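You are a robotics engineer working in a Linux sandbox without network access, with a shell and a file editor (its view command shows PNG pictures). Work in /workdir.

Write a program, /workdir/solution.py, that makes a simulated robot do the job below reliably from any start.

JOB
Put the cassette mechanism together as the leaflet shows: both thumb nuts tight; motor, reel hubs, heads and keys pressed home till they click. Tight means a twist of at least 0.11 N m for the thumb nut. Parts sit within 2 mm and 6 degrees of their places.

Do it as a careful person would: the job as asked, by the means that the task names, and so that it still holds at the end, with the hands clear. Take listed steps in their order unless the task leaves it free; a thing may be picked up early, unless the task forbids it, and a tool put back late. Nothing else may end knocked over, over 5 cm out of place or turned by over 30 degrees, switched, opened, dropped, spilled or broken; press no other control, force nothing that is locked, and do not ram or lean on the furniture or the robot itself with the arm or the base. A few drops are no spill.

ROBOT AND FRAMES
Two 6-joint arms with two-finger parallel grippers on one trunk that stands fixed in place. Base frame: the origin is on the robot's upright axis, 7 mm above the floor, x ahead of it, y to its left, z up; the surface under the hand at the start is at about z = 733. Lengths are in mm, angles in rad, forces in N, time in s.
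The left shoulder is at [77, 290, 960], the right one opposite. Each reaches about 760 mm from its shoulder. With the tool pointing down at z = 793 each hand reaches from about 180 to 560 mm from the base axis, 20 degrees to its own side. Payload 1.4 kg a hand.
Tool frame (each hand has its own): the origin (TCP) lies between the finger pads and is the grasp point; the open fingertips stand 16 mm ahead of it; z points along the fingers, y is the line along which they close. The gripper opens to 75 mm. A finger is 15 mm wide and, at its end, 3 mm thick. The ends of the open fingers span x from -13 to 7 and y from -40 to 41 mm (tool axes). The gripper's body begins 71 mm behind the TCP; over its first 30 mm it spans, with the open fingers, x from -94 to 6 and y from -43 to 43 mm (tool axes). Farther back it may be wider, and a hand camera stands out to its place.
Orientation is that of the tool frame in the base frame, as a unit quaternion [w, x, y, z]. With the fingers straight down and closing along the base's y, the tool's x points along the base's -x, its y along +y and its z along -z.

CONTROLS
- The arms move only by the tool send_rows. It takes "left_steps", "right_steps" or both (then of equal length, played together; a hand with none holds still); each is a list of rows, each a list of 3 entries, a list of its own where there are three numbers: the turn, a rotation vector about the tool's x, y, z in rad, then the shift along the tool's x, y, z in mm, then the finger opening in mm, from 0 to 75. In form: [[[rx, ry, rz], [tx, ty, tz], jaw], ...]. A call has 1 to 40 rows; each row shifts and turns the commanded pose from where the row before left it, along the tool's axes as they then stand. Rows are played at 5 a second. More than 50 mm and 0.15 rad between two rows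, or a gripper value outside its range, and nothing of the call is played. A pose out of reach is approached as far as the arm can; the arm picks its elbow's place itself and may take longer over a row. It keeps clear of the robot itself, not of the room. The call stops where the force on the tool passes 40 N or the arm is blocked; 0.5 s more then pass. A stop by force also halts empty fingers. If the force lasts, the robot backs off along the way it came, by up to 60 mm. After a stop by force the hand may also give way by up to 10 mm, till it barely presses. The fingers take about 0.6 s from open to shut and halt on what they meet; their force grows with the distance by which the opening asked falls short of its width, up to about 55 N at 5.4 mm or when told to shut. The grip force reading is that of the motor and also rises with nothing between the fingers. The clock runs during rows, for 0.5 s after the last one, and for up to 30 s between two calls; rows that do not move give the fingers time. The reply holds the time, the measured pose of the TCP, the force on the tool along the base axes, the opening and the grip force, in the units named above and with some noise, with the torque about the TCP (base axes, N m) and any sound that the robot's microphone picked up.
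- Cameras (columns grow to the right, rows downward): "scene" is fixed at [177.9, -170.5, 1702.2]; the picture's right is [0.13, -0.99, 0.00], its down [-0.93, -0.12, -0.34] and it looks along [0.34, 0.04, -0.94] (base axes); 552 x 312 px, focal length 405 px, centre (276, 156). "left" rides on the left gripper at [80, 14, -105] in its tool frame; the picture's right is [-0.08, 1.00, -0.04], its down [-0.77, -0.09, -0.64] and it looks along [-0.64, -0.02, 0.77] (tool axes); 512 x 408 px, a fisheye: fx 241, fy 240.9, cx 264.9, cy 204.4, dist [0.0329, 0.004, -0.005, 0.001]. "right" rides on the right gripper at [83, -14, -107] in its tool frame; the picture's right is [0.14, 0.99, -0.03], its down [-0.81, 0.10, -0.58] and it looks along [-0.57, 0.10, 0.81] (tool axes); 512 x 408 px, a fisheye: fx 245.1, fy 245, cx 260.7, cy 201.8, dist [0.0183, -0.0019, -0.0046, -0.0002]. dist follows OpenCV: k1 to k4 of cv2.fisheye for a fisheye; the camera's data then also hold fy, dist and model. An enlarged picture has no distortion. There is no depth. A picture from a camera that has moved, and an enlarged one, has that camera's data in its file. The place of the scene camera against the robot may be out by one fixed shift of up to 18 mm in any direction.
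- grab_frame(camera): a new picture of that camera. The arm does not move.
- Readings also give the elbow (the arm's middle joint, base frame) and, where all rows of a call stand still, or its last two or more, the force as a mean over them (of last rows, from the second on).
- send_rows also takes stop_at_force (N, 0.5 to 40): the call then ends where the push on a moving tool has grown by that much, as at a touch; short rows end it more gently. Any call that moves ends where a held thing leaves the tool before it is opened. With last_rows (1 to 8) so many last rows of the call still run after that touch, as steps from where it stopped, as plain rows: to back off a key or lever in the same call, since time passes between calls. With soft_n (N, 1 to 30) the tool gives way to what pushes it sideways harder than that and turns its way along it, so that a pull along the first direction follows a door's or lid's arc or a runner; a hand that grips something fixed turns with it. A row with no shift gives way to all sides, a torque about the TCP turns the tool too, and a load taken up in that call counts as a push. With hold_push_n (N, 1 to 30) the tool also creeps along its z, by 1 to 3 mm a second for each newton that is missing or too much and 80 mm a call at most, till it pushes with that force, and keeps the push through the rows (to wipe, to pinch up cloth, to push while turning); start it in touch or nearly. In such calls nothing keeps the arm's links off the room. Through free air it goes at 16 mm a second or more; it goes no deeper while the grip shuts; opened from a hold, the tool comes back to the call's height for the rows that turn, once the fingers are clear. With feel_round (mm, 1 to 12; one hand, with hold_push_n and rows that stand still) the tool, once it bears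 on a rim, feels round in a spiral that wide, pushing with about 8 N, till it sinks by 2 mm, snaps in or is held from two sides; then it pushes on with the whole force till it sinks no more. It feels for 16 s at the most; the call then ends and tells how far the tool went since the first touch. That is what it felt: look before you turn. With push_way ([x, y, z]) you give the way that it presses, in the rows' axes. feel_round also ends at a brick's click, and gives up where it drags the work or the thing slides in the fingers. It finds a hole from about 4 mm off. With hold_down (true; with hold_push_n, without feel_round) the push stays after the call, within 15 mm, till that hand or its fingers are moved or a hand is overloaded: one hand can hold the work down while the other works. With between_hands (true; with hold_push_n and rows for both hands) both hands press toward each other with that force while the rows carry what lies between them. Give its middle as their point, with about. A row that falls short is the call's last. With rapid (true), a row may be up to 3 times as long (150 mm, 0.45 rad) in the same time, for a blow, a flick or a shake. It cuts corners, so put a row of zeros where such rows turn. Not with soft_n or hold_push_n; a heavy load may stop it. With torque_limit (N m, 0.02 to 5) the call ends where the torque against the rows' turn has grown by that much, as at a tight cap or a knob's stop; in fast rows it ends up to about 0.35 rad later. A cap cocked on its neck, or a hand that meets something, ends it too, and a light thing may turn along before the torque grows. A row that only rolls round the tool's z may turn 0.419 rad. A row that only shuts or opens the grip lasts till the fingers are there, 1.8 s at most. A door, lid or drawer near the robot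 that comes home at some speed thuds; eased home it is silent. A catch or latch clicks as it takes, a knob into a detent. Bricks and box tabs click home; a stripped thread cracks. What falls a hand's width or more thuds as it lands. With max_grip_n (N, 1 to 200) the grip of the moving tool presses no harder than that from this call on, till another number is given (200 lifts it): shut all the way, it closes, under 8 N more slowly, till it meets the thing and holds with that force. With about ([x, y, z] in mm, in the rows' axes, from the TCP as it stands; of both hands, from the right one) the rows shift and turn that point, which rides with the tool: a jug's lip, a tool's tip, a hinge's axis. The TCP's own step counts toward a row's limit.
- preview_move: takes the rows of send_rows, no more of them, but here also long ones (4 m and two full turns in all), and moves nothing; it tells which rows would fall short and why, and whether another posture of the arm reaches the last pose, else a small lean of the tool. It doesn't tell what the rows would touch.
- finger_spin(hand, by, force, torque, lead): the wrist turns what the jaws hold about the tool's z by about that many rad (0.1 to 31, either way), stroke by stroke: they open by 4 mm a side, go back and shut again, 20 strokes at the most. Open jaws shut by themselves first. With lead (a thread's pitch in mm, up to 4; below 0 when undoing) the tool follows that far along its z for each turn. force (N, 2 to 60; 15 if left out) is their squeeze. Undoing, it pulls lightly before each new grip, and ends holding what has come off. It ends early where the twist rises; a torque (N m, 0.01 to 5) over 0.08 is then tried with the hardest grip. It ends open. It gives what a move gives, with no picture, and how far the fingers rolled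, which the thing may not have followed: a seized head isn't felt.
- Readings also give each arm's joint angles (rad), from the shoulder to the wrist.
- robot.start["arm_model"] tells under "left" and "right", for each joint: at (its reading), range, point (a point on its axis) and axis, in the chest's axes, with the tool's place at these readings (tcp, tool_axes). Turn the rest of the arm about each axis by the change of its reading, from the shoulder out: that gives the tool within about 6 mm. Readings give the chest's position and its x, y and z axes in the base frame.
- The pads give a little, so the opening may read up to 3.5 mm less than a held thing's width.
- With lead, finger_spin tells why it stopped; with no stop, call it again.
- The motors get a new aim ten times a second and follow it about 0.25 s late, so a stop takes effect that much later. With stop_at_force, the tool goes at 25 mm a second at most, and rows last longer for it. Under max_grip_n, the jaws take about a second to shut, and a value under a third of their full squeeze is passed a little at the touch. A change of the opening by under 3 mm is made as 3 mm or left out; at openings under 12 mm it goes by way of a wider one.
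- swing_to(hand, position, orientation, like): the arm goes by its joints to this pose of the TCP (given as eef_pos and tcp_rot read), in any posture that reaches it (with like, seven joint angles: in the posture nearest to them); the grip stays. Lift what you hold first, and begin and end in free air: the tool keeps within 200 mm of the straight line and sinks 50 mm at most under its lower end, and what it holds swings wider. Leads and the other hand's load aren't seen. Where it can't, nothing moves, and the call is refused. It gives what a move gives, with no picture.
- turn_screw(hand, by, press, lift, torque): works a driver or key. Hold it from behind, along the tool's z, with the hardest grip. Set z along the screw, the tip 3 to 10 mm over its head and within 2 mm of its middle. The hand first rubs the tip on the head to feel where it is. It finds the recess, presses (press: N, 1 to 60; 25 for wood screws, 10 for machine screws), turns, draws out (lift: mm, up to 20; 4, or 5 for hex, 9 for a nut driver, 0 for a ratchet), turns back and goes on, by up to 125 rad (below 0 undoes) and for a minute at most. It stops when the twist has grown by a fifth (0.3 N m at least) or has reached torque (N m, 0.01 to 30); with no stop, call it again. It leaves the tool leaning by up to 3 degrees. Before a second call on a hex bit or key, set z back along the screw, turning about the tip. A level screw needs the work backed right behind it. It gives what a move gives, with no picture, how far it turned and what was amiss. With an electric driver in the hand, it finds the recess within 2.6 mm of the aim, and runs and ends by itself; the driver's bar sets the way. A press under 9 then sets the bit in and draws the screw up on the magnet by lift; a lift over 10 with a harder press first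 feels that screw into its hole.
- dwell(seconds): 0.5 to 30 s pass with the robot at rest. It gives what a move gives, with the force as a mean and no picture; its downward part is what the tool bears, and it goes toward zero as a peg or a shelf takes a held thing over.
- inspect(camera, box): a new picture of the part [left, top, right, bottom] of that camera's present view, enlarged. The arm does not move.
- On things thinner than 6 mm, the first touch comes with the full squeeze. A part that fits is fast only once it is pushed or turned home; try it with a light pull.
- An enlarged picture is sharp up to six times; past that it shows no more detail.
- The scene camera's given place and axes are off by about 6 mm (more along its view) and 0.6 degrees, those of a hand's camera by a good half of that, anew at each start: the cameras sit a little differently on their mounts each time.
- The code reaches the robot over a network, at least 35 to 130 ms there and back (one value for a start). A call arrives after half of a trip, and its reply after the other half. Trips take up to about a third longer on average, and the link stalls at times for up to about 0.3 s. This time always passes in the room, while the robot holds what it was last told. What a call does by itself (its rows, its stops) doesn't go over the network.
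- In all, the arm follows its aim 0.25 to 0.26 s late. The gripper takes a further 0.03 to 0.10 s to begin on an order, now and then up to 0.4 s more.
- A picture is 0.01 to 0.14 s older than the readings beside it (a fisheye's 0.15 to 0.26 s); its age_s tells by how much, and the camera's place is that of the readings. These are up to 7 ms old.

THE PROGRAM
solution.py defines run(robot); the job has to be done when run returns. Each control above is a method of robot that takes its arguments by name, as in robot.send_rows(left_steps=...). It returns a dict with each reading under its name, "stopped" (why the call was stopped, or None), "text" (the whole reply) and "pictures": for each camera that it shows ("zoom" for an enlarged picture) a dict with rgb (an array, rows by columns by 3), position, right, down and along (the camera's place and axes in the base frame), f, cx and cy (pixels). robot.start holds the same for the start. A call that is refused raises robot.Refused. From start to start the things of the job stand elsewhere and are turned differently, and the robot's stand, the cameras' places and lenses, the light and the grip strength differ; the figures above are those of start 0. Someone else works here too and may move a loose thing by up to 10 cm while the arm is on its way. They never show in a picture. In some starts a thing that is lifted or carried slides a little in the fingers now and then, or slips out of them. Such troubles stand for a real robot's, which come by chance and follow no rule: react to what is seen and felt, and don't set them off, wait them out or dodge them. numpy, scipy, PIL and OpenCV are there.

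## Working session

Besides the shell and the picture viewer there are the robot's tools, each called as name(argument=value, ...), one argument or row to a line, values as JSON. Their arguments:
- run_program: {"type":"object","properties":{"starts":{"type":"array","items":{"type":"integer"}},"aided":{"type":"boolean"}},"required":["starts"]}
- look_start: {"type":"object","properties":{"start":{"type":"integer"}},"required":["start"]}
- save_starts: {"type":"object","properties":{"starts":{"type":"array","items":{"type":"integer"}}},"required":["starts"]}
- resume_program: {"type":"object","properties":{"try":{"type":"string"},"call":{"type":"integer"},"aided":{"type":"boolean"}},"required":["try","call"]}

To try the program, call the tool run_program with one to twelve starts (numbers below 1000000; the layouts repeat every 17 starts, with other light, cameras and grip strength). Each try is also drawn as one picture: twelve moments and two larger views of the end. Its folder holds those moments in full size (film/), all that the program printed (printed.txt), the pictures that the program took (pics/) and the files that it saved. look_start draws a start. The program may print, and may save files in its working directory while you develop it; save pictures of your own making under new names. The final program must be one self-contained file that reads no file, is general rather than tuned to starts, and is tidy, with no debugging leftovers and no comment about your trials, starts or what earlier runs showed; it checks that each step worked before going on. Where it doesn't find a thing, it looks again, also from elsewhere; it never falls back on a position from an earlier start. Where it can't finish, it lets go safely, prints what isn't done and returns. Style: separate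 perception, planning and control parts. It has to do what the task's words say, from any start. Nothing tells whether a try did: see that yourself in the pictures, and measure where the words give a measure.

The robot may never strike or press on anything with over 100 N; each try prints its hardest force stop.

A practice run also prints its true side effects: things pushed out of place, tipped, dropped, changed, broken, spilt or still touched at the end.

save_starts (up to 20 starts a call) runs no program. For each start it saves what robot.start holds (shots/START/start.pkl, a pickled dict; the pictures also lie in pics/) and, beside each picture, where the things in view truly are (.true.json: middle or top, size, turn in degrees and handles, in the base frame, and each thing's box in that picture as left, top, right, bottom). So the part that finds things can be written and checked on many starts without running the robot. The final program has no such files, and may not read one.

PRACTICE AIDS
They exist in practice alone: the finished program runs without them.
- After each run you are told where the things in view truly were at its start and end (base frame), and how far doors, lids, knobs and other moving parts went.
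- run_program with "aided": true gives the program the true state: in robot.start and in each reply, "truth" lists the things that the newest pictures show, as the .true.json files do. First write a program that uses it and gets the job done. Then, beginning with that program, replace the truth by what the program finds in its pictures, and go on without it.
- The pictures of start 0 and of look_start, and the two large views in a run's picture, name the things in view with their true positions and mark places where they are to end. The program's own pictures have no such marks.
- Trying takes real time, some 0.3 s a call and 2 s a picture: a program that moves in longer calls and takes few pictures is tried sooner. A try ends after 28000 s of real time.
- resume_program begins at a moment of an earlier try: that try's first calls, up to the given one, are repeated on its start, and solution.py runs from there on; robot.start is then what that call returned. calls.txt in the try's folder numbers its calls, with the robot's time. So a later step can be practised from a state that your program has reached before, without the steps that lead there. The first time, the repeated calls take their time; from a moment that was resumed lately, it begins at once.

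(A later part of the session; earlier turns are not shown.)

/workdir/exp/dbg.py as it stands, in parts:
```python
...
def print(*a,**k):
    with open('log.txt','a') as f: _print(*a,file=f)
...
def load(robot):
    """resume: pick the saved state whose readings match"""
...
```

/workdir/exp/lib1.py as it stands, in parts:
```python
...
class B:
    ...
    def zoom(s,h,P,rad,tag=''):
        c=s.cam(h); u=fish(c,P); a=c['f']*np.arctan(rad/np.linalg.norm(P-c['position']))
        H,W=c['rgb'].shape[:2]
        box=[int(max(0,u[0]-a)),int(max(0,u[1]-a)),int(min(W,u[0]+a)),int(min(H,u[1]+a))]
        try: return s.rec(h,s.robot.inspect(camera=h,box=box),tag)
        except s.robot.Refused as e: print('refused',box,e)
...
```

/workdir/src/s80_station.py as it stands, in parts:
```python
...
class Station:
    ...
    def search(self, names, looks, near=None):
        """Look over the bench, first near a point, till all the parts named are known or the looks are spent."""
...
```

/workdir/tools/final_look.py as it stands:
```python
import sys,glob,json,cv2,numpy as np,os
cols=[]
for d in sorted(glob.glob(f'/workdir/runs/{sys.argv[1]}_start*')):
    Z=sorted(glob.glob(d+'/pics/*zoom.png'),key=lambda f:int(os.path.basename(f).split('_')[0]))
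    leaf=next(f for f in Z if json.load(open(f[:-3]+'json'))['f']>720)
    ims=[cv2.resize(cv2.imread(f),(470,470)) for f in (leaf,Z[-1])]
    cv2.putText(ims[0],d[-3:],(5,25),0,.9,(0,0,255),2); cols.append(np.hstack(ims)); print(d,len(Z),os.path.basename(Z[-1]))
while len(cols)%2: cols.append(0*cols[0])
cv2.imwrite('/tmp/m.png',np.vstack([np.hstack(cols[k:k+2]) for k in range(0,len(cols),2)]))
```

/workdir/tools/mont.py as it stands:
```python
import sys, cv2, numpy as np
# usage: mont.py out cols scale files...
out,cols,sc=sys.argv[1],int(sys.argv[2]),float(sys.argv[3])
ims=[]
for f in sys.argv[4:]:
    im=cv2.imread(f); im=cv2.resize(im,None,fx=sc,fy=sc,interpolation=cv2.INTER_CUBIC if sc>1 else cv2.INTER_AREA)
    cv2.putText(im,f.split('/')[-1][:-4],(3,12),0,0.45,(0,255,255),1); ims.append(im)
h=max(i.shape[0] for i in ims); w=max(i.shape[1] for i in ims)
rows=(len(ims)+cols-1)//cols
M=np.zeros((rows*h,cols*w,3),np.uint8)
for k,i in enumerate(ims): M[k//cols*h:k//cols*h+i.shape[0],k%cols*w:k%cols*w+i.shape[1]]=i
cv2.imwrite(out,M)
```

View /tmp/m.png

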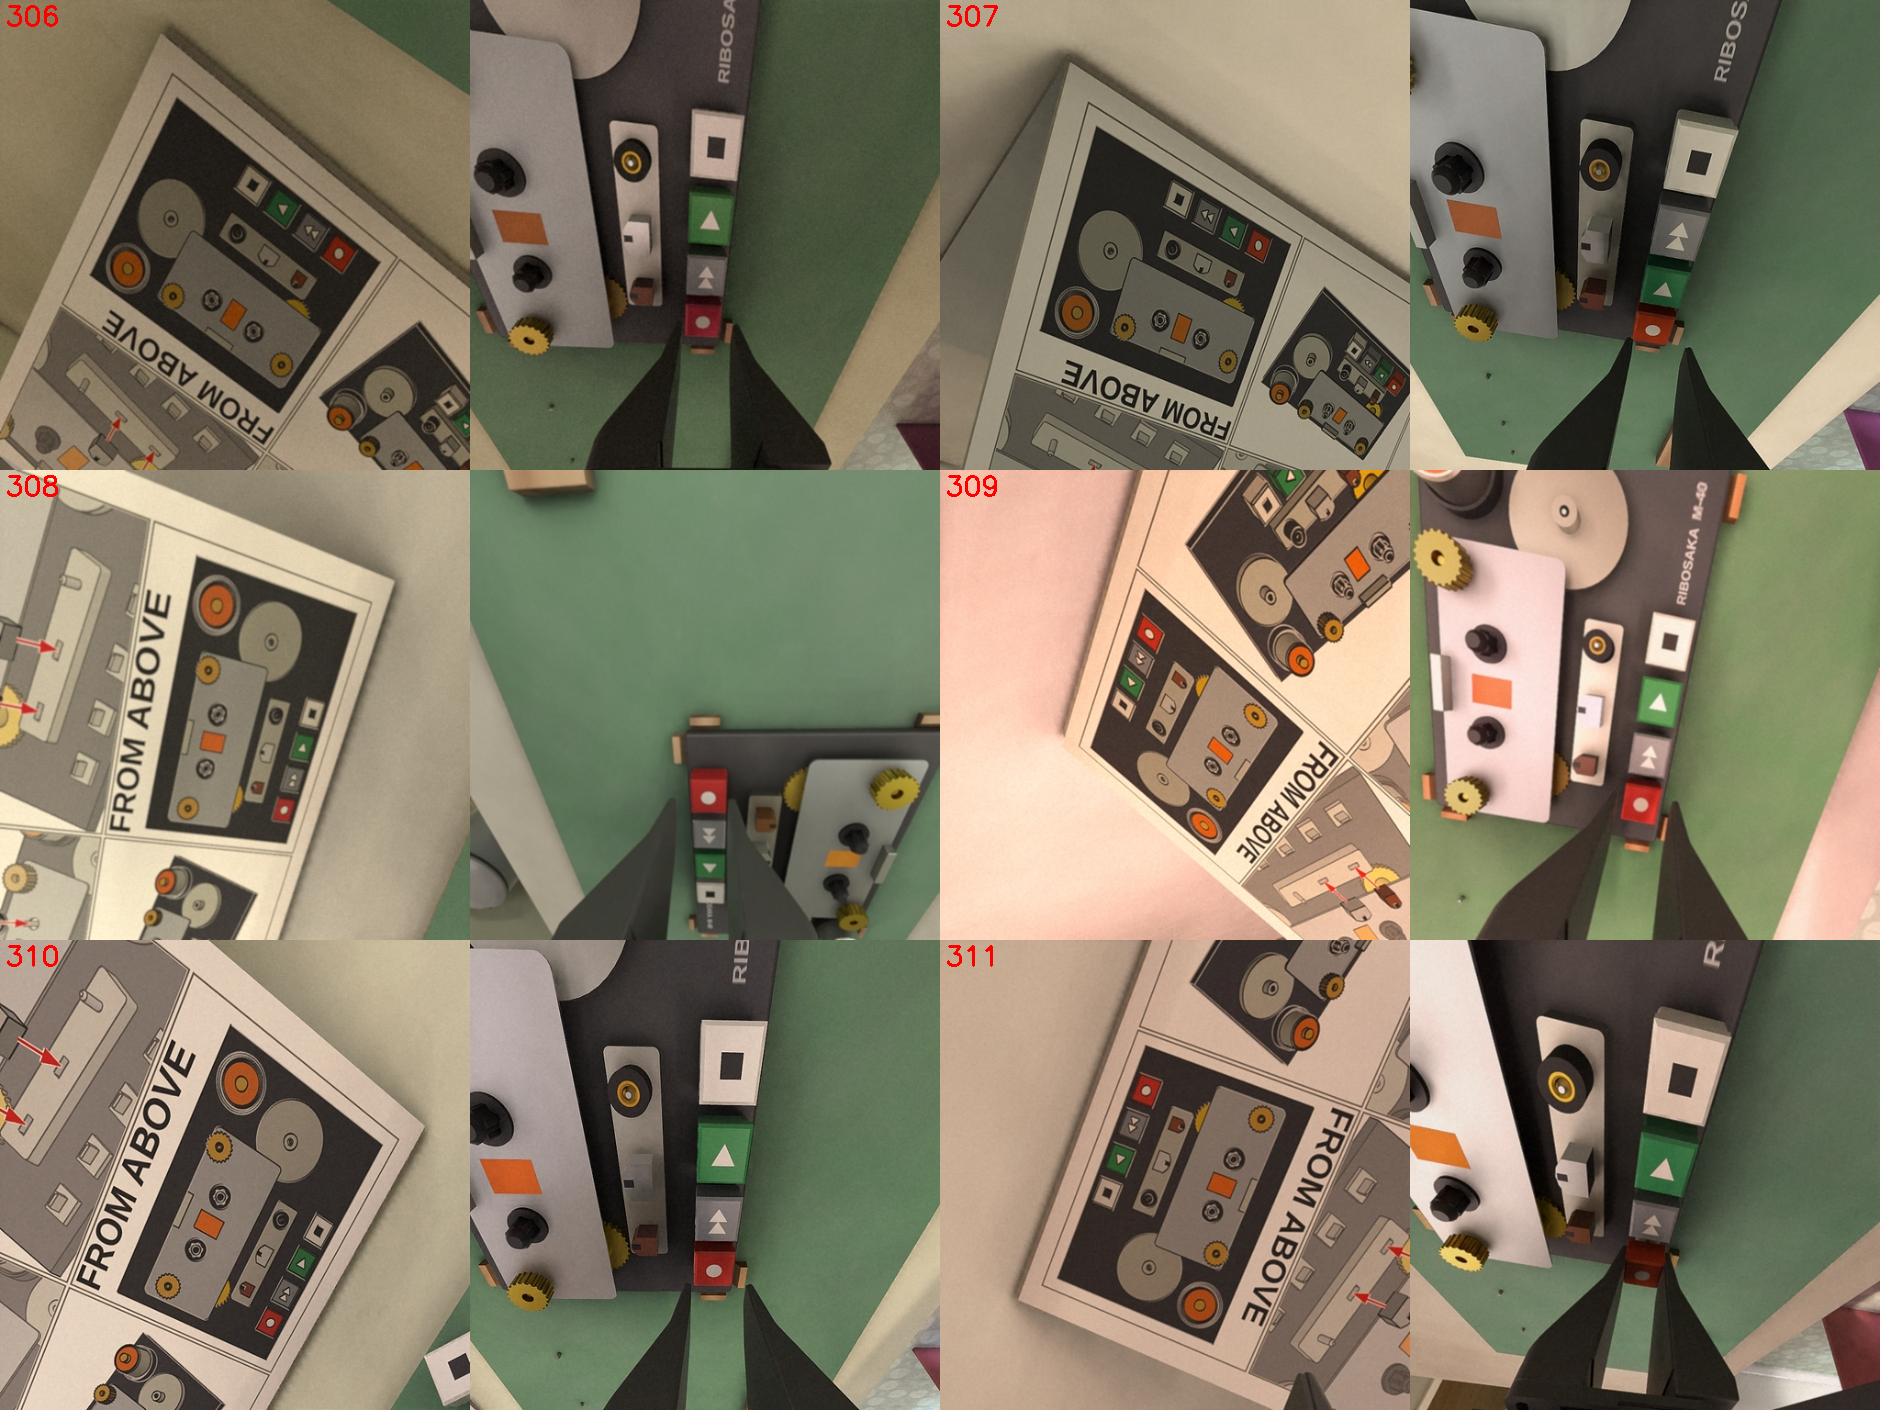

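```bash
cd /workdir; grep -c -i "crack" runs/04[89]*/log.txt runs/051*/log.txt | tr '\n' ' '; grep -h "torque grew" runs/051_start204/log.txt | cut -c1-220 | head -4
```

```text
runs/048_start173/log.txt:0 runs/048_start175/log.txt:0 runs/048_start177/log.txt:0 runs/048_start178/log.txt:0 runs/048_start180/log.txt:0 runs/048_start189/log.txt:0 runs/049_start179/log.txt:0 runs/049_start182/log.txt:0 runs/049_start183/log.txt:0 runs/049_start186/log.txt:0 runs/049_start187/log.txt:0 runs/049_start224/log.txt:0 runs/051_start186/log.txt:0 runs/051_start204/log.txt:0 runs/051_start206/log.txt:0 runs/051_start213/log.txt:0 runs/051_start220/log.txt:0 runs/051_start241/log.txt:0    #436 REPLY stopped in row 7 (right hand): the torque grew by the amount asked; the commanded pose is now the measured one ['stopped in row 7 (right hand): the torque grew by the amount asked; the commanded pose is now
   #443 REPLY stopped in row 3 (right hand): the torque grew by the amount asked; the commanded pose is now the measured one ['stopped in row 3 (right hand): the torque grew by the amount asked; the commanded pose is now
   #544 REPLY stopped in row 8 (right hand): the torque grew by the amount asked; the commanded pose is now the measured one ['stopped in row 8 (right hand): the torque grew by the amount asked; the commanded pose is now
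   #550 REPLY stopped in row 5 (right hand): the torque grew by the amount asked; the commanded pose is now the measured one ['stopped in row 5 (right hand): the torque grew by the amount asked; the commanded pose is now
```

run_program(
  starts=[312,313,314,315,316,317],
)

```text
start 312: the program ran to its end; ended at 5390 s after 1162 calls; force stops 0; side effects: cd plate was dropped, not set down; picture: runs/053_start312/film.png
truly, at the start (base frame, mm): flywheel middle [410.0, 357.0, 759.0], turned -14.0 degrees; idler gear middle [586.0, 84.0, 762.0], turned -175.0 degrees; cam gear middle [348.0, 45.0, 762.0], turned 35.0 degrees; reel gear middle [437.0, 179.0, 762.0], turned -33.0 degrees; reel gear middle [487.0, 352.0, 762.0], turned -121.0 degrees; deck plate middle [339.0, 205.0, 770.0], turned 173.0 degrees; pinch roller middle [407.0, -102.0, 761.0], turned 10.0 degrees; drive motor middle [550.0, 362.0, 765.0], turned -21.0 degrees; thumb nut middle [503.0, -139.0, 762.0], turned 157.0 degrees; reel hub middle [586.0, -230.0, 763.0], turned -14.0 degrees; thumb nut middle [335.0, 304.0, 762.0], turned 158.0 degrees; reel hub middle [366.0, -164.0, 763.0], turned -62.0 degrees; play head middle [650.0, -332.0, 756.0], turned -43.0 degrees; record key cap middle [596.0, -282.0, 763.0], turned 153.0 degrees; wind key cap middle [402.0, -295.0, 763.0], turned 137.0 degrees; play key cap middle [555.0, -176.0, 763.0], turned -179.0 degrees
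truly, at the end (base frame, mm): flywheel middle [505.0, -54.0, 770.0], turned -120.0 degrees; idler gear middle [517.0, -20.0, 770.0], turned 177.0 degrees; cam gear middle [482.0, 61.0, 770.0], turned 114.0 degrees; reel gear middle [512.0, 47.0, 770.0], turned -35.0 degrees; reel gear middle [521.0, 7.0, 770.0], turned -13.0 degrees; deck plate middle [386.0, 150.0, 757.0], turned -119.0 degrees; pinch roller middle [407.0, -102.0, 761.0], turned 10.0 degrees; drive motor middle [555.0, -55.0, 778.0], turned -51.0 degrees; thumb nut middle [503.0, -139.0, 762.0], turned 157.0 degrees; reel hub middle [586.0, -230.0, 763.0], turned -14.0 degrees; thumb nut middle [335.0, 304.0, 762.0], turned 158.0 degrees; reel hub middle [366.0, -164.0, 763.0], turned -62.0 degrees; play head middle [650.0, -332.0, 756.0], turned -43.0 degrees; erase head middle [598.0, -44.0, 761.0], turned -48.0 degrees; record key cap middle [596.0, -282.0, 763.0], turned 153.0 degrees; wind key cap middle [402.0, -295.0, 763.0], turned 137.0 degrees
reel gear: fitted
reel gear: fitted
idler gear: fitted
cam gear: fitted
motor: fitted
flywheel: fitted
deck plate: the left arm was stopped: stopped in row 12 (left hand): the held thing left the tool; the commanded pose is now the measured one; trying again
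deck plate: no deck plate was found; trying again
deck plate: no deck plate was found; trying again
deck plate: no deck plate was found; trying again
deck plate: no deck plate was found; trying again
deck plate: no deck plate was found; trying again
deck plate: no deck plate was found; trying again
deck plate: no deck plate was found; trying again
deck plate: no deck plate was found; trying again
deck plate: no deck plate was found; trying again
deck plate: no deck plate was found; trying again
deck plate: no deck plate was found; trying again
deck plate: no deck plate was found; trying again
deck plate: no deck plate was found; trying again
deck plate: no deck plate was found; trying again
deck plate: no deck plate was found; trying again
deck plate: no deck plate was found; trying again
deck plate: no deck plate was found; trying again
deck plate: no deck plate was found; trying again
deck plate: no deck plate was found; trying again
deck plate: no deck plate was found; trying again
deck plate: no deck plate was found; trying again
deck plate: no deck plate was found; trying again
deck plate: no deck plate was found; trying again
Stopped: the deck plate couldn't be fitted. Not done: deck plate, thumb nut, thumb nut, reel hub, reel hub, erase head, play head, pinch roller, stop key, play key, wind key, record key.

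start 313: the program ran to its end; ended at 1855 s after 928 calls; force stops 0; side effects: none; picture: runs/053_start313/film.png
truly, at the start (base frame, mm): flywheel middle [533.0, 248.0, 745.0], turned 111.0 degrees; idler gear middle [375.0, -352.0, 746.0], turned -46.0 degrees; cam gear middle [537.0, 76.0, 746.0], turned -21.0 degrees; reel gear middle [253.0, 47.0, 743.0], turned 98.0 degrees; reel gear middle [235.0, 183.0, 738.0], turned 58.0 degrees; deck plate middle [313.0, 177.0, 754.0], turned 100.0 degrees; pinch roller middle [260.0, -123.0, 737.0], turned 159.0 degrees; drive motor middle [249.0, -20.0, 745.0], turned 154.0 degrees; thumb nut middle [270.0, -278.0, 738.0], turned 2.0 degrees; reel hub middle [368.0, 92.0, 747.0], turned -65.0 degrees; thumb nut middle [302.0, -170.0, 746.0], turned -48.0 degrees; reel hub middle [303.0, -136.0, 747.0], turned 80.0 degrees; play head middle [550.0, -373.0, 746.0], turned 119.0 degrees; erase head middle [418.0, -301.0, 745.0], turned -107.0 degrees; record key cap middle [313.0, -3.0, 747.0], turned 17.0 degrees; wind key cap middle [303.0, -400.0, 744.0], turned 33.0 degrees
truly, at the end (base frame, mm): flywheel middle [438.0, -101.0, 754.0], turned 69.0 degrees; idler gear middle [454.0, -70.0, 754.0], turned 109.0 degrees; cam gear middle [432.0, 13.0, 754.0], turned -20.0 degrees; reel gear middle [459.0, -5.0, 754.0], turned 28.0 degrees; reel gear middle [462.0, -44.0, 754.0], turned -82.0 degrees; deck plate middle [456.0, -22.0, 766.0], turned -86.0 degrees; pinch roller middle [414.0, -56.0, 760.0], turned -91.0 degrees; drive motor middle [485.0, -109.0, 761.0], turned -7.0 degrees; thumb nut middle [479.0, -70.0, 768.0], turned 170.0 degrees; reel hub middle [458.0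, -5.0, 770.0], turned -99.0 degrees; thumb nut middle [463.0, 28.0, 768.0], turned 0.0 degrees; reel hub middle [461.0, -44.0, 770.0], turned -10.0 degrees; play head middle [411.0, -28.0, 759.0], turned -85.0 degrees; erase head middle [409.0, -1.0, 759.0], turned -86.0 degrees; record key cap middle [376.0, 12.0, 757.0], turned 94.0 degrees; wind key cap middle [378.0, -14.0, 757.0], turned -85.0 degrees
reel gear: fitted
reel gear: fitted
idler gear: fitted
cam gear: fitted
motor: fitted
flywheel: fitted
deck plate: fitted
thumb nut: fitted
thumb nut: fitted
reel hub: fitted
reel hub: fitted
erase head: fitted
play head: fitted
pinch roller: fitted
stop key: fitted
play key: fitted
wind key: the wind key isn't where it was; trying again
wind key: fitted
record key: fitted

start 314: the program ran to its end; ended at 1832 s after 970 calls; force stops 0; side effects: none; picture: runs/053_start314/film.png
truly, at the start (base frame, mm): flywheel middle [611.0, -2.0, 755.0], turned -129.0 degrees; idler gear middle [416.0, -450.0, 755.0], turned 130.0 degrees; cam gear middle [600.0, 210.0, 755.0], turned -63.0 degrees; reel gear middle [477.0, 38.0, 755.0], turned -78.0 degrees; reel gear middle [607.0, 139.0, 755.0], turned 150.0 degrees; deck plate middle [424.0, 136.0, 763.0], turned -101.0 degrees; pinch roller middle [338.0, -154.0, 754.0], turned -111.0 degrees; drive motor middle [358.0, 189.0, 758.0], turned 48.0 degrees; thumb nut middle [523.0, 57.0, 754.0], turned 96.0 degrees; reel hub middle [393.0, -105.0, 756.0], turned -71.0 degrees; thumb nut middle [418.0, 12.0, 754.0], turned 107.0 degrees; reel hub middle [480.0, -486.0, 747.0], turned 101.0 degrees; play head middle [563.0, -316.0, 754.0], turned 157.0 degrees; erase head middle [401.0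, -273.0, 753.0], turned -160.0 degrees; record key cap middle [502.0, -390.0, 755.0], turned -177.0 degrees; wind key cap middle [494.0, -324.0, 755.0], turned -88.0 degrees
truly, at the end (base frame, mm): flywheel middle [476.0, -174.0, 763.0], turned -97.0 degrees; idler gear middle [491.0, -132.0, 763.0], turned -166.0 degrees; cam gear middle [505.0, -56.0, 763.0], turned -91.0 degrees; reel gear middle [526.0, -81.0, 763.0], turned -51.0 degrees; reel gear middle [518.0, -123.0, 763.0], turned 152.0 degrees; deck plate middle [518.0, -98.0, 775.0], turned -102.0 degrees; pinch roller middle [466.0, -120.0, 769.0], turned 132.0 degrees; drive motor middle [523.0, -195.0, 771.0], turned -72.0 degrees; thumb nut middle [541.0, -49.0, 778.0], turned 6.0 degrees; reel hub middle [526.0, -81.0, 780.0], turned -59.0 degrees; thumb nut middle [528.0, -154.0, 778.0], turned 10.0 degrees; reel hub middle [518.0, -122.0, 780.0], turned 152.0 degrees; play head middle [471.0, -92.0, 768.0], turned -102.0 degrees; erase head middle [477.0, -63.0, 767.0], turned -102.0 degrees; record key cap middle [448.0, -40.0, 766.0], turned -102.0 degrees; wind key cap middle [442.0, -67.0, 766.0], turned -102.0 degrees
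reel gear: fitted
reel gear: fitted
idler gear: fitted
cam gear: fitted
motor: fitted
flywheel: fitted
deck plate: fitted
thumb nut: fitted
thumb nut: fitted
reel hub: fitted
reel hub: fitted
erase head: fitted
play head: fitted
pinch roller: fitted
stop key: fitted
play key: fitted
wind key: fitted
record key: fitted

start 315: the program ran to its end; ended at 1714 s after 905 calls; force stops 0; side effects: none; picture: runs/053_start315/film.png
truly, at the start (base frame, mm): flywheel middle [365.0, 261.0, 748.0], turned 91.0 degrees; idler gear middle [308.0, -5.0, 748.0], turned -72.0 degrees; cam gear middle [461.0, 278.0, 748.0], turned 144.0 degrees; reel gear middle [174.0, 424.0, 740.0], turned -119.0 degrees; reel gear middle [322.0, 338.0, 748.0], turned -39.0 degrees; deck plate middle [260.0, 298.0, 756.0], turned -83.0 degrees; pinch roller middle [569.0, -256.0, 739.0], turned -100.0 degrees; drive motor middle [184.0, 320.0, 747.0], turned -66.0 degrees; thumb nut middle [305.0, 28.0, 748.0], turned -112.0 degrees; reel hub middle [297.0, -192.0, 749.0], turned 139.0 degrees; thumb nut middle [424.0, 266.0, 748.0], turned -4.0 degrees; reel hub middle [326.0, -228.0, 749.0], turned -107.0 degrees; play head middle [288.0, -84.0, 748.0], turned -65.0 degrees; erase head middle [348.0, -282.0, 738.0], turned 146.0 degrees; record key cap middle [235.0, -67.0, 745.0], turned 19.0 degrees; play key cap middle [276.0, 173.0, 749.0], turned 87.0 degrees
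truly, at the end (base frame, mm): flywheel middle [399.0, 35.0, 756.0], turned -26.0 degrees; idler gear middle [415.0, 67.0, 756.0], turned -57.0 degrees; cam gear middle [389.0, 150.0, 756.0], turned 150.0 degrees; reel gear middle [416.0, 133.0, 756.0], turned -140.0 degrees; deck plate middle [414.0, 116.0, 768.0], turned -84.0 degrees; pinch roller middle [373.0, 79.0, 762.0], turned -174.0 degrees; drive motor middle [448.0, 29.0, 763.0], turned 179.0 degrees; thumb nut middle [420.0, 167.0, 770.0], turned 31.0 degrees; reel hub middle [416.0, 133.0, 772.0], turned -141.0 degrees; thumb nut middle [439.0, 68.0, 770.0], turned 131.0 degrees; reel hub middle [421.0, 93.0, 772.0], turned 110.0 degrees; play head middle [370.0, 107.0, 760.0], turned -83.0 degrees; erase head middle [367.0, 135.0, 761.0], turned -83.0 degrees; record key cap middle [333.0, 147.0, 759.0], turned 96.0 degrees; play key cap middle [336.0, 121.0, 759.0], turned -84.0 degrees; wind key cap middle [339.0, 94.0, 759.0], turned -84.0 degrees
reel gear: fitted
reel gear: fitted
idler gear: fitted
cam gear: fitted
motor: fitted
flywheel: fitted
deck plate: fitted
thumb nut: fitted
thumb nut: fitted
reel hub: fitted
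reel hub: fitted
erase head: fitted
play head: fitted
pinch roller: fitted
stop key: fitted
wind key: fitted
play key: fitted
record key: fitted

start 316: the program ran to its end; ended at 1976 s after 1025 calls; force stops 0; side effects: none; picture: runs/053_start316/film.png
truly, at the start (base frame, mm): flywheel middle [509.0, 312.0, 754.0], turned -11.0 degrees; idler gear middle [380.0, 60.0, 754.0], turned 155.0 degrees; cam gear middle [535.0, 99.0, 754.0], turned -83.0 degrees; reel gear middle [421.0, 324.0, 754.0], turned -108.0 degrees; reel gear middle [530.0, 183.0, 754.0], turned -146.0 degrees; deck plate middle [404.0, 227.0, 762.0], turned -99.0 degrees; pinch roller middle [411.0, -379.0, 745.0], turned 114.0 degrees; drive motor middle [620.0, 280.0, 762.0], turned -96.0 degrees; thumb nut middle [418.0, -223.0, 754.0], turned 116.0 degrees; reel hub middle [545.0, -261.0, 755.0], turned 80.0 degrees; thumb nut middle [307.0, -214.0, 754.0], turned -6.0 degrees; reel hub middle [569.0, -207.0, 755.0], turned 92.0 degrees; play head middle [500.0, -399.0, 745.0], turned -35.0 degrees; erase head middle [502.0, -212.0, 753.0], turned -147.0 degrees; record key cap middle [304.0, -1.0, 753.0], turned -152.0 degrees; wind key cap middle [535.0, -170.0, 755.0], turned 47.0 degrees
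truly, at the end (base frame, mm): flywheel middle [468.0, -73.0, 762.0], turned 99.0 degrees; idler gear middle [492.0, -46.0, 762.0], turned 146.0 degrees; cam gear middle [490.0, 43.0, 762.0], turned -85.0 degrees; reel gear middle [506.0, -22.0, 762.0], turned 23.0 degrees; reel gear middle [512.0, 19.0, 762.0], turned -144.0 degrees; deck plate middle [504.0, 2.0, 774.0], turned -99.0 degrees; pinch roller middle [455.0, -22.0, 769.0], turned 115.0 degrees; drive motor middle [514.0, -92.0, 770.0], turned -136.0 degrees; thumb nut middle [525.0, 51.0, 777.0], turned 72.0 degrees; reel hub middle [512.0, 19.0, 779.0], turned 124.0 degrees; thumb nut middle [517.0, -52.0, 777.0], turned -39.0 degrees; reel hub middle [506.0, -22.0, 779.0], turned 112.0 degrees; play head middle [460.0, 7.0, 766.0], turned -100.0 degrees; erase head middle [464.0, 35.0, 766.0], turned -100.0 degrees; record key cap middle [434.0, 56.0, 765.0], turned -99.0 degrees; wind key cap middle [430.0, 29.0, 765.0], turned -100.0 degrees
reel gear: fitted
reel gear: fitted
idler gear: fitted
cam gear: fitted
motor: fitted
flywheel: fitted
deck plate: fitted
thumb nut: fitted
thumb nut: fitted
reel hub: fitted
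reel hub: fitted
erase head: fitted
play head: fitted
pinch roller: fitted
stop key: fitted
play key: fitted
wind key: fitted
record key: fitted

start 317: the program ran to its end; ended at 1957 s after 965 calls; force stops 0; side effects: none; picture: runs/053_start317/film.png
truly, at the start (base frame, mm): flywheel middle [471.0, 287.0, 747.0], turned 137.0 degrees; idler gear middle [504.0, 389.0, 739.0], turned -155.0 degrees; cam gear middle [205.0, 10.0, 739.0], turned 32.0 degrees; reel gear middle [463.0, 152.0, 747.0], turned -58.0 degrees; reel gear middle [323.0, 396.0, 739.0], turned -178.0 degrees; deck plate middle [282.0, 244.0, 755.0], turned 76.0 degrees; pinch roller middle [516.0, -308.0, 738.0], turned -68.0 degrees; drive motor middle [268.0, 337.0, 755.0], turned -2.0 degrees; thumb nut middle [351.0, -82.0, 747.0], turned -73.0 degrees; reel hub middle [265.0, -340.0, 740.0], turned 120.0 degrees; thumb nut middle [215.0, -174.0, 738.0], turned -105.0 degrees; reel hub middle [519.0, -77.0, 740.0], turned 107.0 degrees; play head middle [514.0, -264.0, 747.0], turned -75.0 degrees; erase head middle [240.0, -102.0, 746.0], turned -84.0 degrees; record key cap middle [487.0, 84.0, 748.0], turned 34.0 degrees; wind key cap middle [253.0, -260.0, 748.0], turned -143.0 degrees
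truly, at the end (base frame, mm): flywheel middle [387.0, -25.0, 755.0], turned -68.0 degrees; idler gear middle [405.0, 6.0, 755.0], turned 174.0 degrees; cam gear middle [385.0, 89.0, 755.0], turned -156.0 degrees; reel gear middle [411.0, 71.0, 755.0], turned -119.0 degrees; reel gear middle [413.0, 31.0, 755.0], turned -155.0 degrees; deck plate middle [407.0, 54.0, 767.0], turned -87.0 degrees; pinch roller middle [365.0, 20.0, 761.0], turned -22.0 degrees; drive motor middle [435.0, -34.0, 762.0], turned -30.0 degrees; thumb nut middle [417.0, 104.0, 769.0], turned -100.0 degrees; reel hub middle [411.0, 71.0, 771.0], turned 103.0 degrees; thumb nut middle [429.0, 5.0, 769.0], turned 162.0 degrees; reel hub middle [413.0, 31.0, 771.0], turned 119.0 degrees; play head middle [363.0, 48.0, 759.0], turned -87.0 degrees; erase head middle [362.0, 76.0, 759.0], turned -88.0 degrees; record key cap middle [329.0, 90.0, 758.0], turned -88.0 degrees; wind key cap middle [331.0, 64.0, 758.0], turned -87.0 degrees
reel gear: fitted
reel gear: fitted
idler gear: fitted
cam gear: fitted
motor: fitted
flywheel: fitted
deck plate: fitted
thumb nut: fitted
thumb nut: fitted
reel hub: fitted
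reel hub: fitted
erase head: fitted
play head: fitted
pinch roller: fitted
stop key: fitted
play key: fitted
wind key: fitted
record key: fitted
```

```bash
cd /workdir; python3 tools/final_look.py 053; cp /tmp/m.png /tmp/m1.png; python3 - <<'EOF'
import glob,json,os,numpy as np
d='/workdir/runs/053_start312'
Z=sorted(glob.glob(d+'/pics/*zoom.json'),key=lambda f:int(os.path.basename(f).split('_')[0]))
for f in Z:
    n=int(os.path.basename(f).split('_')[0])
    if 290<n<400:
        p=json.load(open(f)); R=np.array([p['right'],p['down'],p['along']]).T
        ray=R@[(256-p['cx'])/p['f'],(256-p['cy'])/p['f'],1]; e=np.array(p['position'])
        print(n,e.round(),(e+ray*(765-e[2])/ray[2]).round()[:2],round(p['f']))
EOF
```

```text
/workdir/runs/053_start312 881 1243_zoom.png
/workdir/runs/053_start313 274 994_zoom.png
/workdir/runs/053_start314 318 1033_zoom.png
/workdir/runs/053_start315 279 969_zoom.png
/workdir/runs/053_start316 326 1089_zoom.png
/workdir/runs/053_start317 312 1028_zoom.png
293 [404.   8. 891.] [510. -64.] 1073
294 [404.   8. 891.] [477. -41.] 313
299 [564. -98. 922.] [505. -55.] 1111
301 [565. -97. 907.] [502. -51.] 1005
311 [ 565. -100.  930.] [505. -52.] 1165
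312 [ 565. -100.  930.] [537. -79.] 341
317 [354. 298. 868.] [330. 229.] 343
319 [352. 298. 851.] [331. 226.] 325
322 [351. 298. 870.] [327. 209.] 324
329 [311. 130. 948.] [420.  96.] 479
331 [510. 249. 926.] [429. 134.] 482
335 [414. -61. 916.] [423.  87.] 470
337 [ 339.   76. 1003.] [441. 128.] 308
338 [ 339.   76. 1003.] [334. 115.] 653
339 [ 339.   76. 1003.] [357. 136.] 719
340 [ 339.   76. 1003.] [378. 157.] 762
341 [ 339.   76. 1003.] [359. 137.] 721
342 [ 339.   76. 1003.] [418. 207.] 740
343 [ 339.   76. 1003.] [391. 171.] 779
345 [ 339.   76. 1003.] [366.  93.] 854
346 [ 339.   76. 1003.] [414. 201.] 748
347 [ 339.   76. 1003.] [438. -47.] 1123
348 [ 339.   76. 1003.] [430. 205.] 778
349 [ 339.   76. 1003.] [398. -93.] 921
350 [ 339.   76. 1003.] [433.  16.] 1188
351 [ 339.   76. 1003.] [487.  27.] 1284
353 [ 281.    6. 1022.] [330.  68.] 308
354 [ 281.    6. 1022.] [330. 119.] 1030
356 [ 281.    6. 1022.] [371.  89.] 1188
357 [ 281.    6. 1022.] [362. 139.] 1119
358 [ 281.    6. 1022.] [349. 190.] 1026
359 [ 281.    6. 1022.] [327. 150.] 991
360 [ 281.    6. 1022.] [381. 176.] 1124
361 [ 281.    6. 1022.] [446. -86.] 1009
362 [ 281.    6. 1022.] [425. 193.] 1171
363 [ 281.    6. 1022.] [ 392. -100.] 874
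365 [ 281.    6. 1022.] [440. -53.] 1110
367 [ 466.   -2. 1008.] [540.  48.] 308
369 [ 352. -156. 1001.] [ 419. -116.] 308
370 [ 352. -156. 1001.] [455. -65.] 867
371 [ 352. -156. 1001.] [ 354. -147.] 1020
372 [ 352. -156. 1001.] [ 493. -142.] 1165
373 [ 352. -156. 1001.] [ 535. -189.] 1218
377 [ 300.  245. 1036.] [312. 301.] 293
378 [ 300.  245. 1036.] [357. 191.] 1262
379 [ 300.  245. 1036.] [319. 238.] 1133
380 [ 300.  245. 1036.] [242. 296.] 761
381 [ 300.  245. 1036.] [312. 308.] 1005
383 [ 300.  245. 1036.] [327. 143.] 1131
384 [ 300.  245. 1036.] [447. 121.] 1251
386 [ 522.  242. 1004.] [517. 242.] 293
387 [ 522.  241. 1004.] [390. 170.] 540
388 [ 522.  242. 1004.] [401. 188.] 624
389 [ 522.  242. 1004.] [393. 199.] 659
390 [ 522.  242. 1004.] [441. 182.] 648
391 [ 522.  242. 1004.] [430. 221.] 806
393 [ 193.  135. 1013.] [282.  73.] 293
394 [ 193.  135. 1013.] [339. 108.] 1219
395 [ 193.  135. 1013.] [375.  90.] 1238
396 [ 193.  135. 1013.] [369. 133.] 1305
398 [ 193.  135. 1013.] [329. 146.] 1262
```

View /tmp/m1.png

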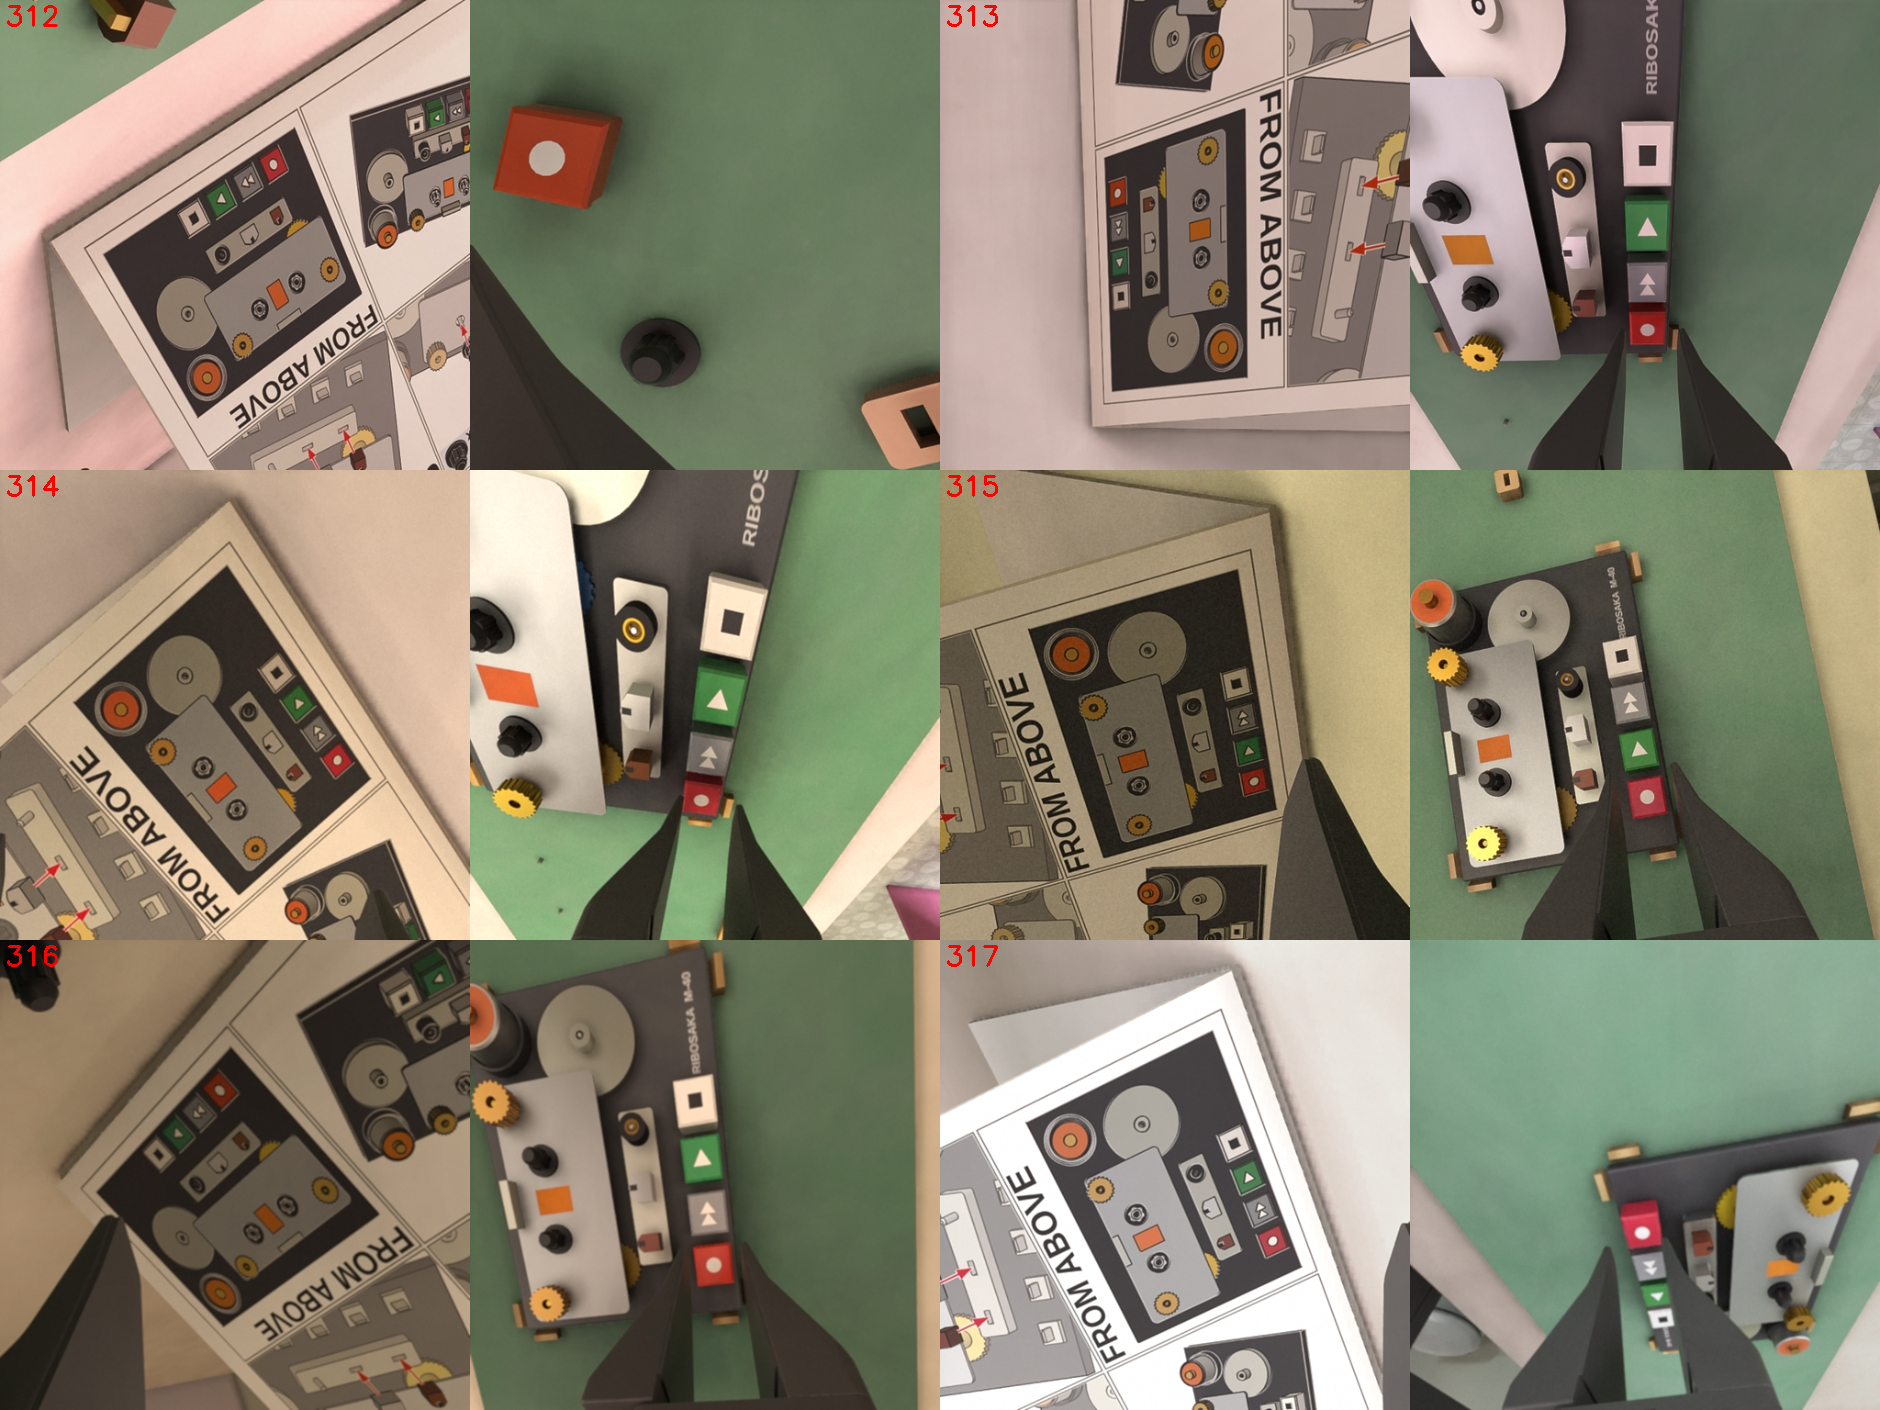

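```bash
cd /workdir && P=runs/053_start312/pics; python3 tools/mont.py /tmp/m.png 4 0.85 $P/317_zoom.png $P/322_zoom.png $P/329_zoom.png $P/331_zoom.png $P/335_zoom.png $P/337_zoom.png $P/353_zoom.png $P/377_zoom.png; grep -n -E "^(29[0-9]|30[0-9]) " runs/053_start312/calls.txt | cut -d: -f2; grep -l "held thing left" runs/*/log.txt runs/*/printed.txt | wc -l; grep -h -o "^[a-z ]*: the [a-z]* arm was stopped: stopped in row [0-9]* ([a-z]* hand): the held thing left" runs/0[345]*/printed.txt | sed 's/the .* row/row/' | sort | uniq -c
```

```text
290 542.3 s send_rows
291 542.4 s inspect
292 559.8 s send_rows
293 564.8 s send_rows
294 564.9 s inspect
295 569.0 s send_rows
296 569.0 s inspect
297 569.2 s inspect
298 580.6 s inspect
299 583.8 s inspect
300 587.0 s inspect
301 588.6 s inspect
302 590.1 s inspect
303 591.8 s inspect
304 593.4 s inspect
305 595.1 s inspect
306 599.0 s inspect
307 611.4 s inspect
308 612.3 s inspect
309 615.5 s inspect
21
      1 deck plate: row 12 (left hand): the held thing left
      1 flywheel: row 12 (left hand): the held thing left
      1 flywheel: row 14 (left hand): the held thing left
      1 flywheel: row 16 (right hand): the held thing left
      2 flywheel: row 5 (left hand): the held thing left
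      1 flywheel: row 6 (left hand): the held thing left
      1 play head: row 3 (right hand): the held thing left
```

View /tmp/m.png

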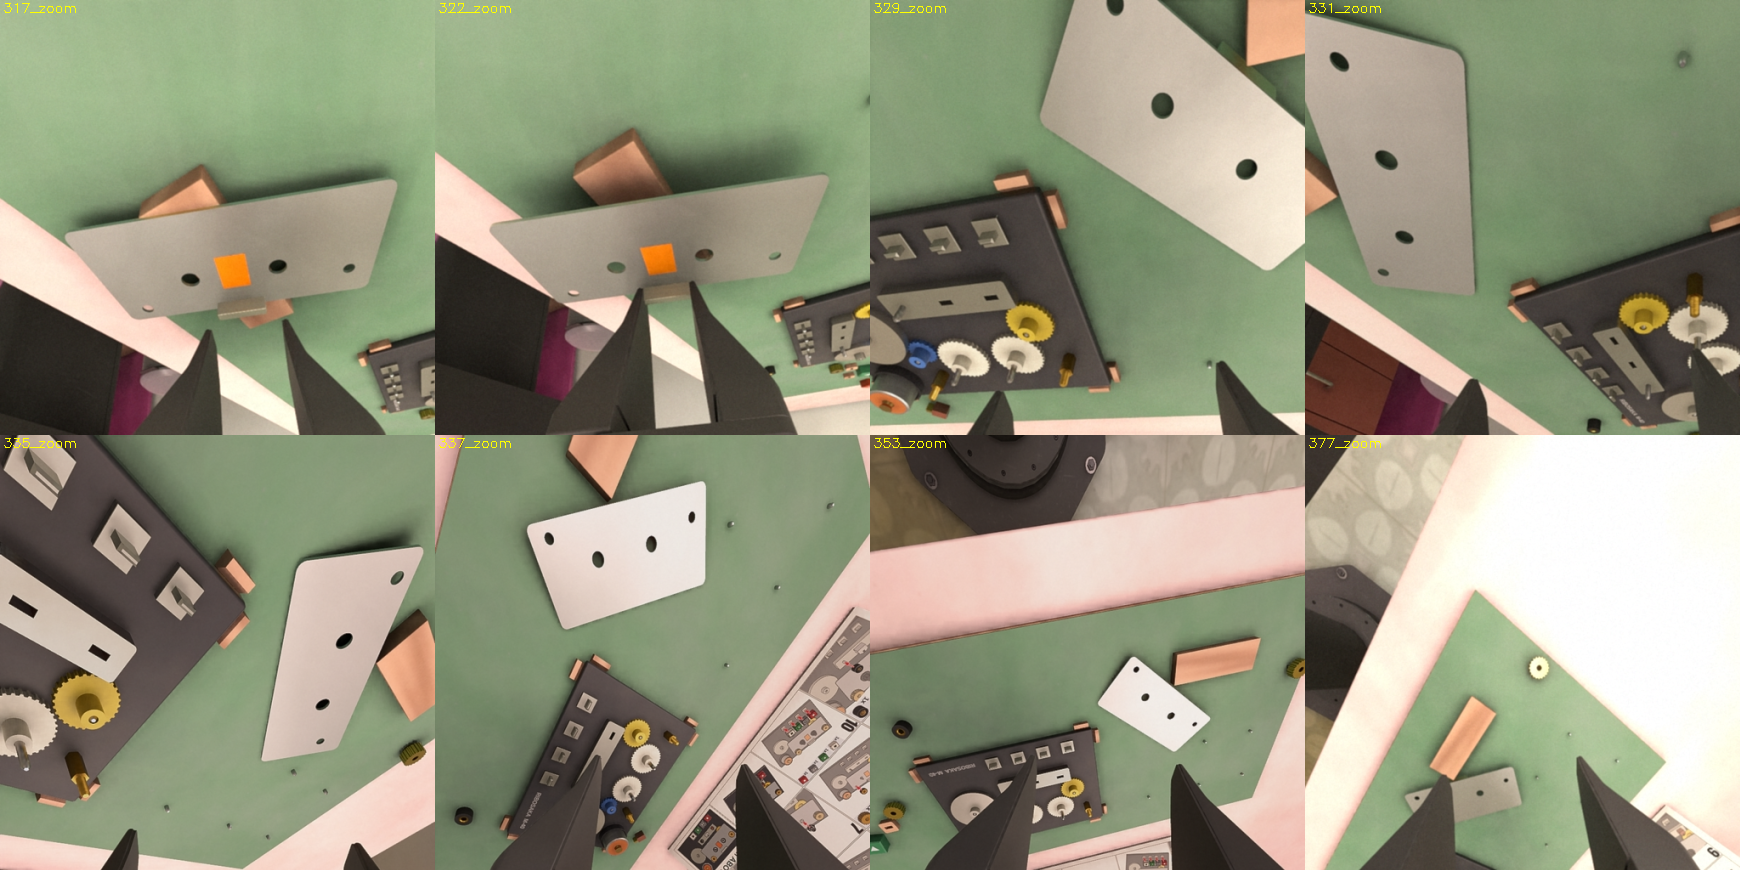

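```bash
cd /workdir && python3 - <<'EOF'
import glob,re,collections
w=collections.Counter()
for f in sorted(glob.glob('runs/*/log.txt')):
    L=open(f).read().splitlines(); plan=''
    for i,l in enumerate(L):
        if 'PLAN' in l:
            plan=l
            if 'deck' in l:
                m=re.search(r"'(left|right)', np.float64\(([\d.]+)",l)
                if m: w[(int(f.split('start')[1].split('/')[0])%17,float(m.group(2))>10)]+=1
        if 'REPLY' in l and 'held thing left' in l:
            after=[x for x in L[i+1:i+14] if 'spot' in x][:1]
            print(f[5:18],re.sub(r'np.float\d+','',plan.split('PLAN')[-1])[:95],'|',l.split('stopped in')[1][:8],'|',after and after[0].split('spot')[1][:70])
print(sorted(w.items()))
EOF
```

```text
022_start5/lo  thumb nut [268.64 353.07 744.16] ('left', (19.0), (29.0), 'cost', (1.8), 'tilt', 1, None) |  row 16  | []
022_start5/lo  thumb nut [268.64 353.07 744.16] ('left', (19.0), (29.0), 'cost', (1.8), 'tilt', 1, None) |  row 14  | []
022_start5/lo  thumb nut [268.64 353.07 744.16] ('left', (19.0), (29.0), 'cost', (1.8), 'tilt', 1, None) |  row 10  | []
022_start5/lo  thumb nut [268.64 353.07 744.16] ('left', (19.0), (29.0), 'cost', (1.8), 'tilt', 1, None) |  row 14  | []
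022_start5/lo  thumb nut [268.64 353.07 744.16] ('left', (19.0), (29.0), 'cost', (1.8), 'tilt', 1, None) |  row 12  | []
025_start5/lo  |  row 8 ( | []
029_start35/l  erase head [ 351.33 -357.79  756.83] ('right', (11.3), (21.3), 'cost', (8.6), 'tilt', -37, Non |  row 8 ( |  [ 399. -157.  771.] flywheel 0.6 up [-0.    0.03  1.  ] (array([-0.64
029_start38/l  idler gear [ 391.48 -288.97  738.2 ] ('right', (10.9), (20.9), 'cost', (1.7), 'tilt', -7, None |  row 3 ( | []
029_start44/l  play head [356.32  22.71 754.64] ('left', (11.6), (21.6), 'cost', (2.6), 'tilt', -37, None) |  row 4 ( | []
030_start35/l  flywheel [563.32 264.24 745.02] ('left', (10.4), (20.4), 'cost', (4.9), 'tilt', 22, None) |  row 14  |  [ 410. -151.  780.]
033_start58/l  erase head [ 400.89 -310.28  743.12] ('right', (11.3), (21.3), 'cost', (4.6), 'tilt', -37, Non |  row 3 ( | []
037_start69/l  flywheel [563.6  265.78 745.86] ('left', (10.4), (20.4), 'cost', (4.9), 'tilt', 22, None) |  row 5 ( |  [560. 266. 752.] flywheel 0.77 up [-0.    0.01  1.  ] (array([-0.07, 
042_start157/  play head [ 389.46 -188.29  743.67] ('right', (11.9), (21.9), 'cost', (3.5), 'tilt', -37, None |  row 3 ( |  [ 387. -193.  744.] play head 0.78 up [-1.    0.01 -0.  ] (array([-0.
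042_start159/  flywheel [410.1  356.38 752.38] ('left', (10.6), (20.6), 'cost', (4.6), 'tilt', 13, None) |  row 5 ( |  [464. 290. 767.]
048_start175/  flywheel [ 308.47 -134.76  744.07] ('right', (10.8), (20.8), 'cost', (2.7), 'tilt', 0, None) |  row 16  |  [390. -31. 758.] flywheel 0.74 up [-0.01 -0.    1.  ] (array([ 0.18, 
[((0, False), 11), ((0, True), 1), ((1, False), 12), ((2, False), 4), ((3, True), 7), ((4, False), 6), ((5, False), 4), ((6, True), 2), ((7, False), 4), ((8, False), 6), ((9, False), 4), ((10, False), 3), ((11, False), 3), ((12, True), 2), ((13, True), 2), ((14, False), 2), ((15, False), 2), ((15, True), 2), ((16, True), 9)]
```

```bash
cd /workdir && cmp solution.py clean_052.py
```

```text
(no output)
```

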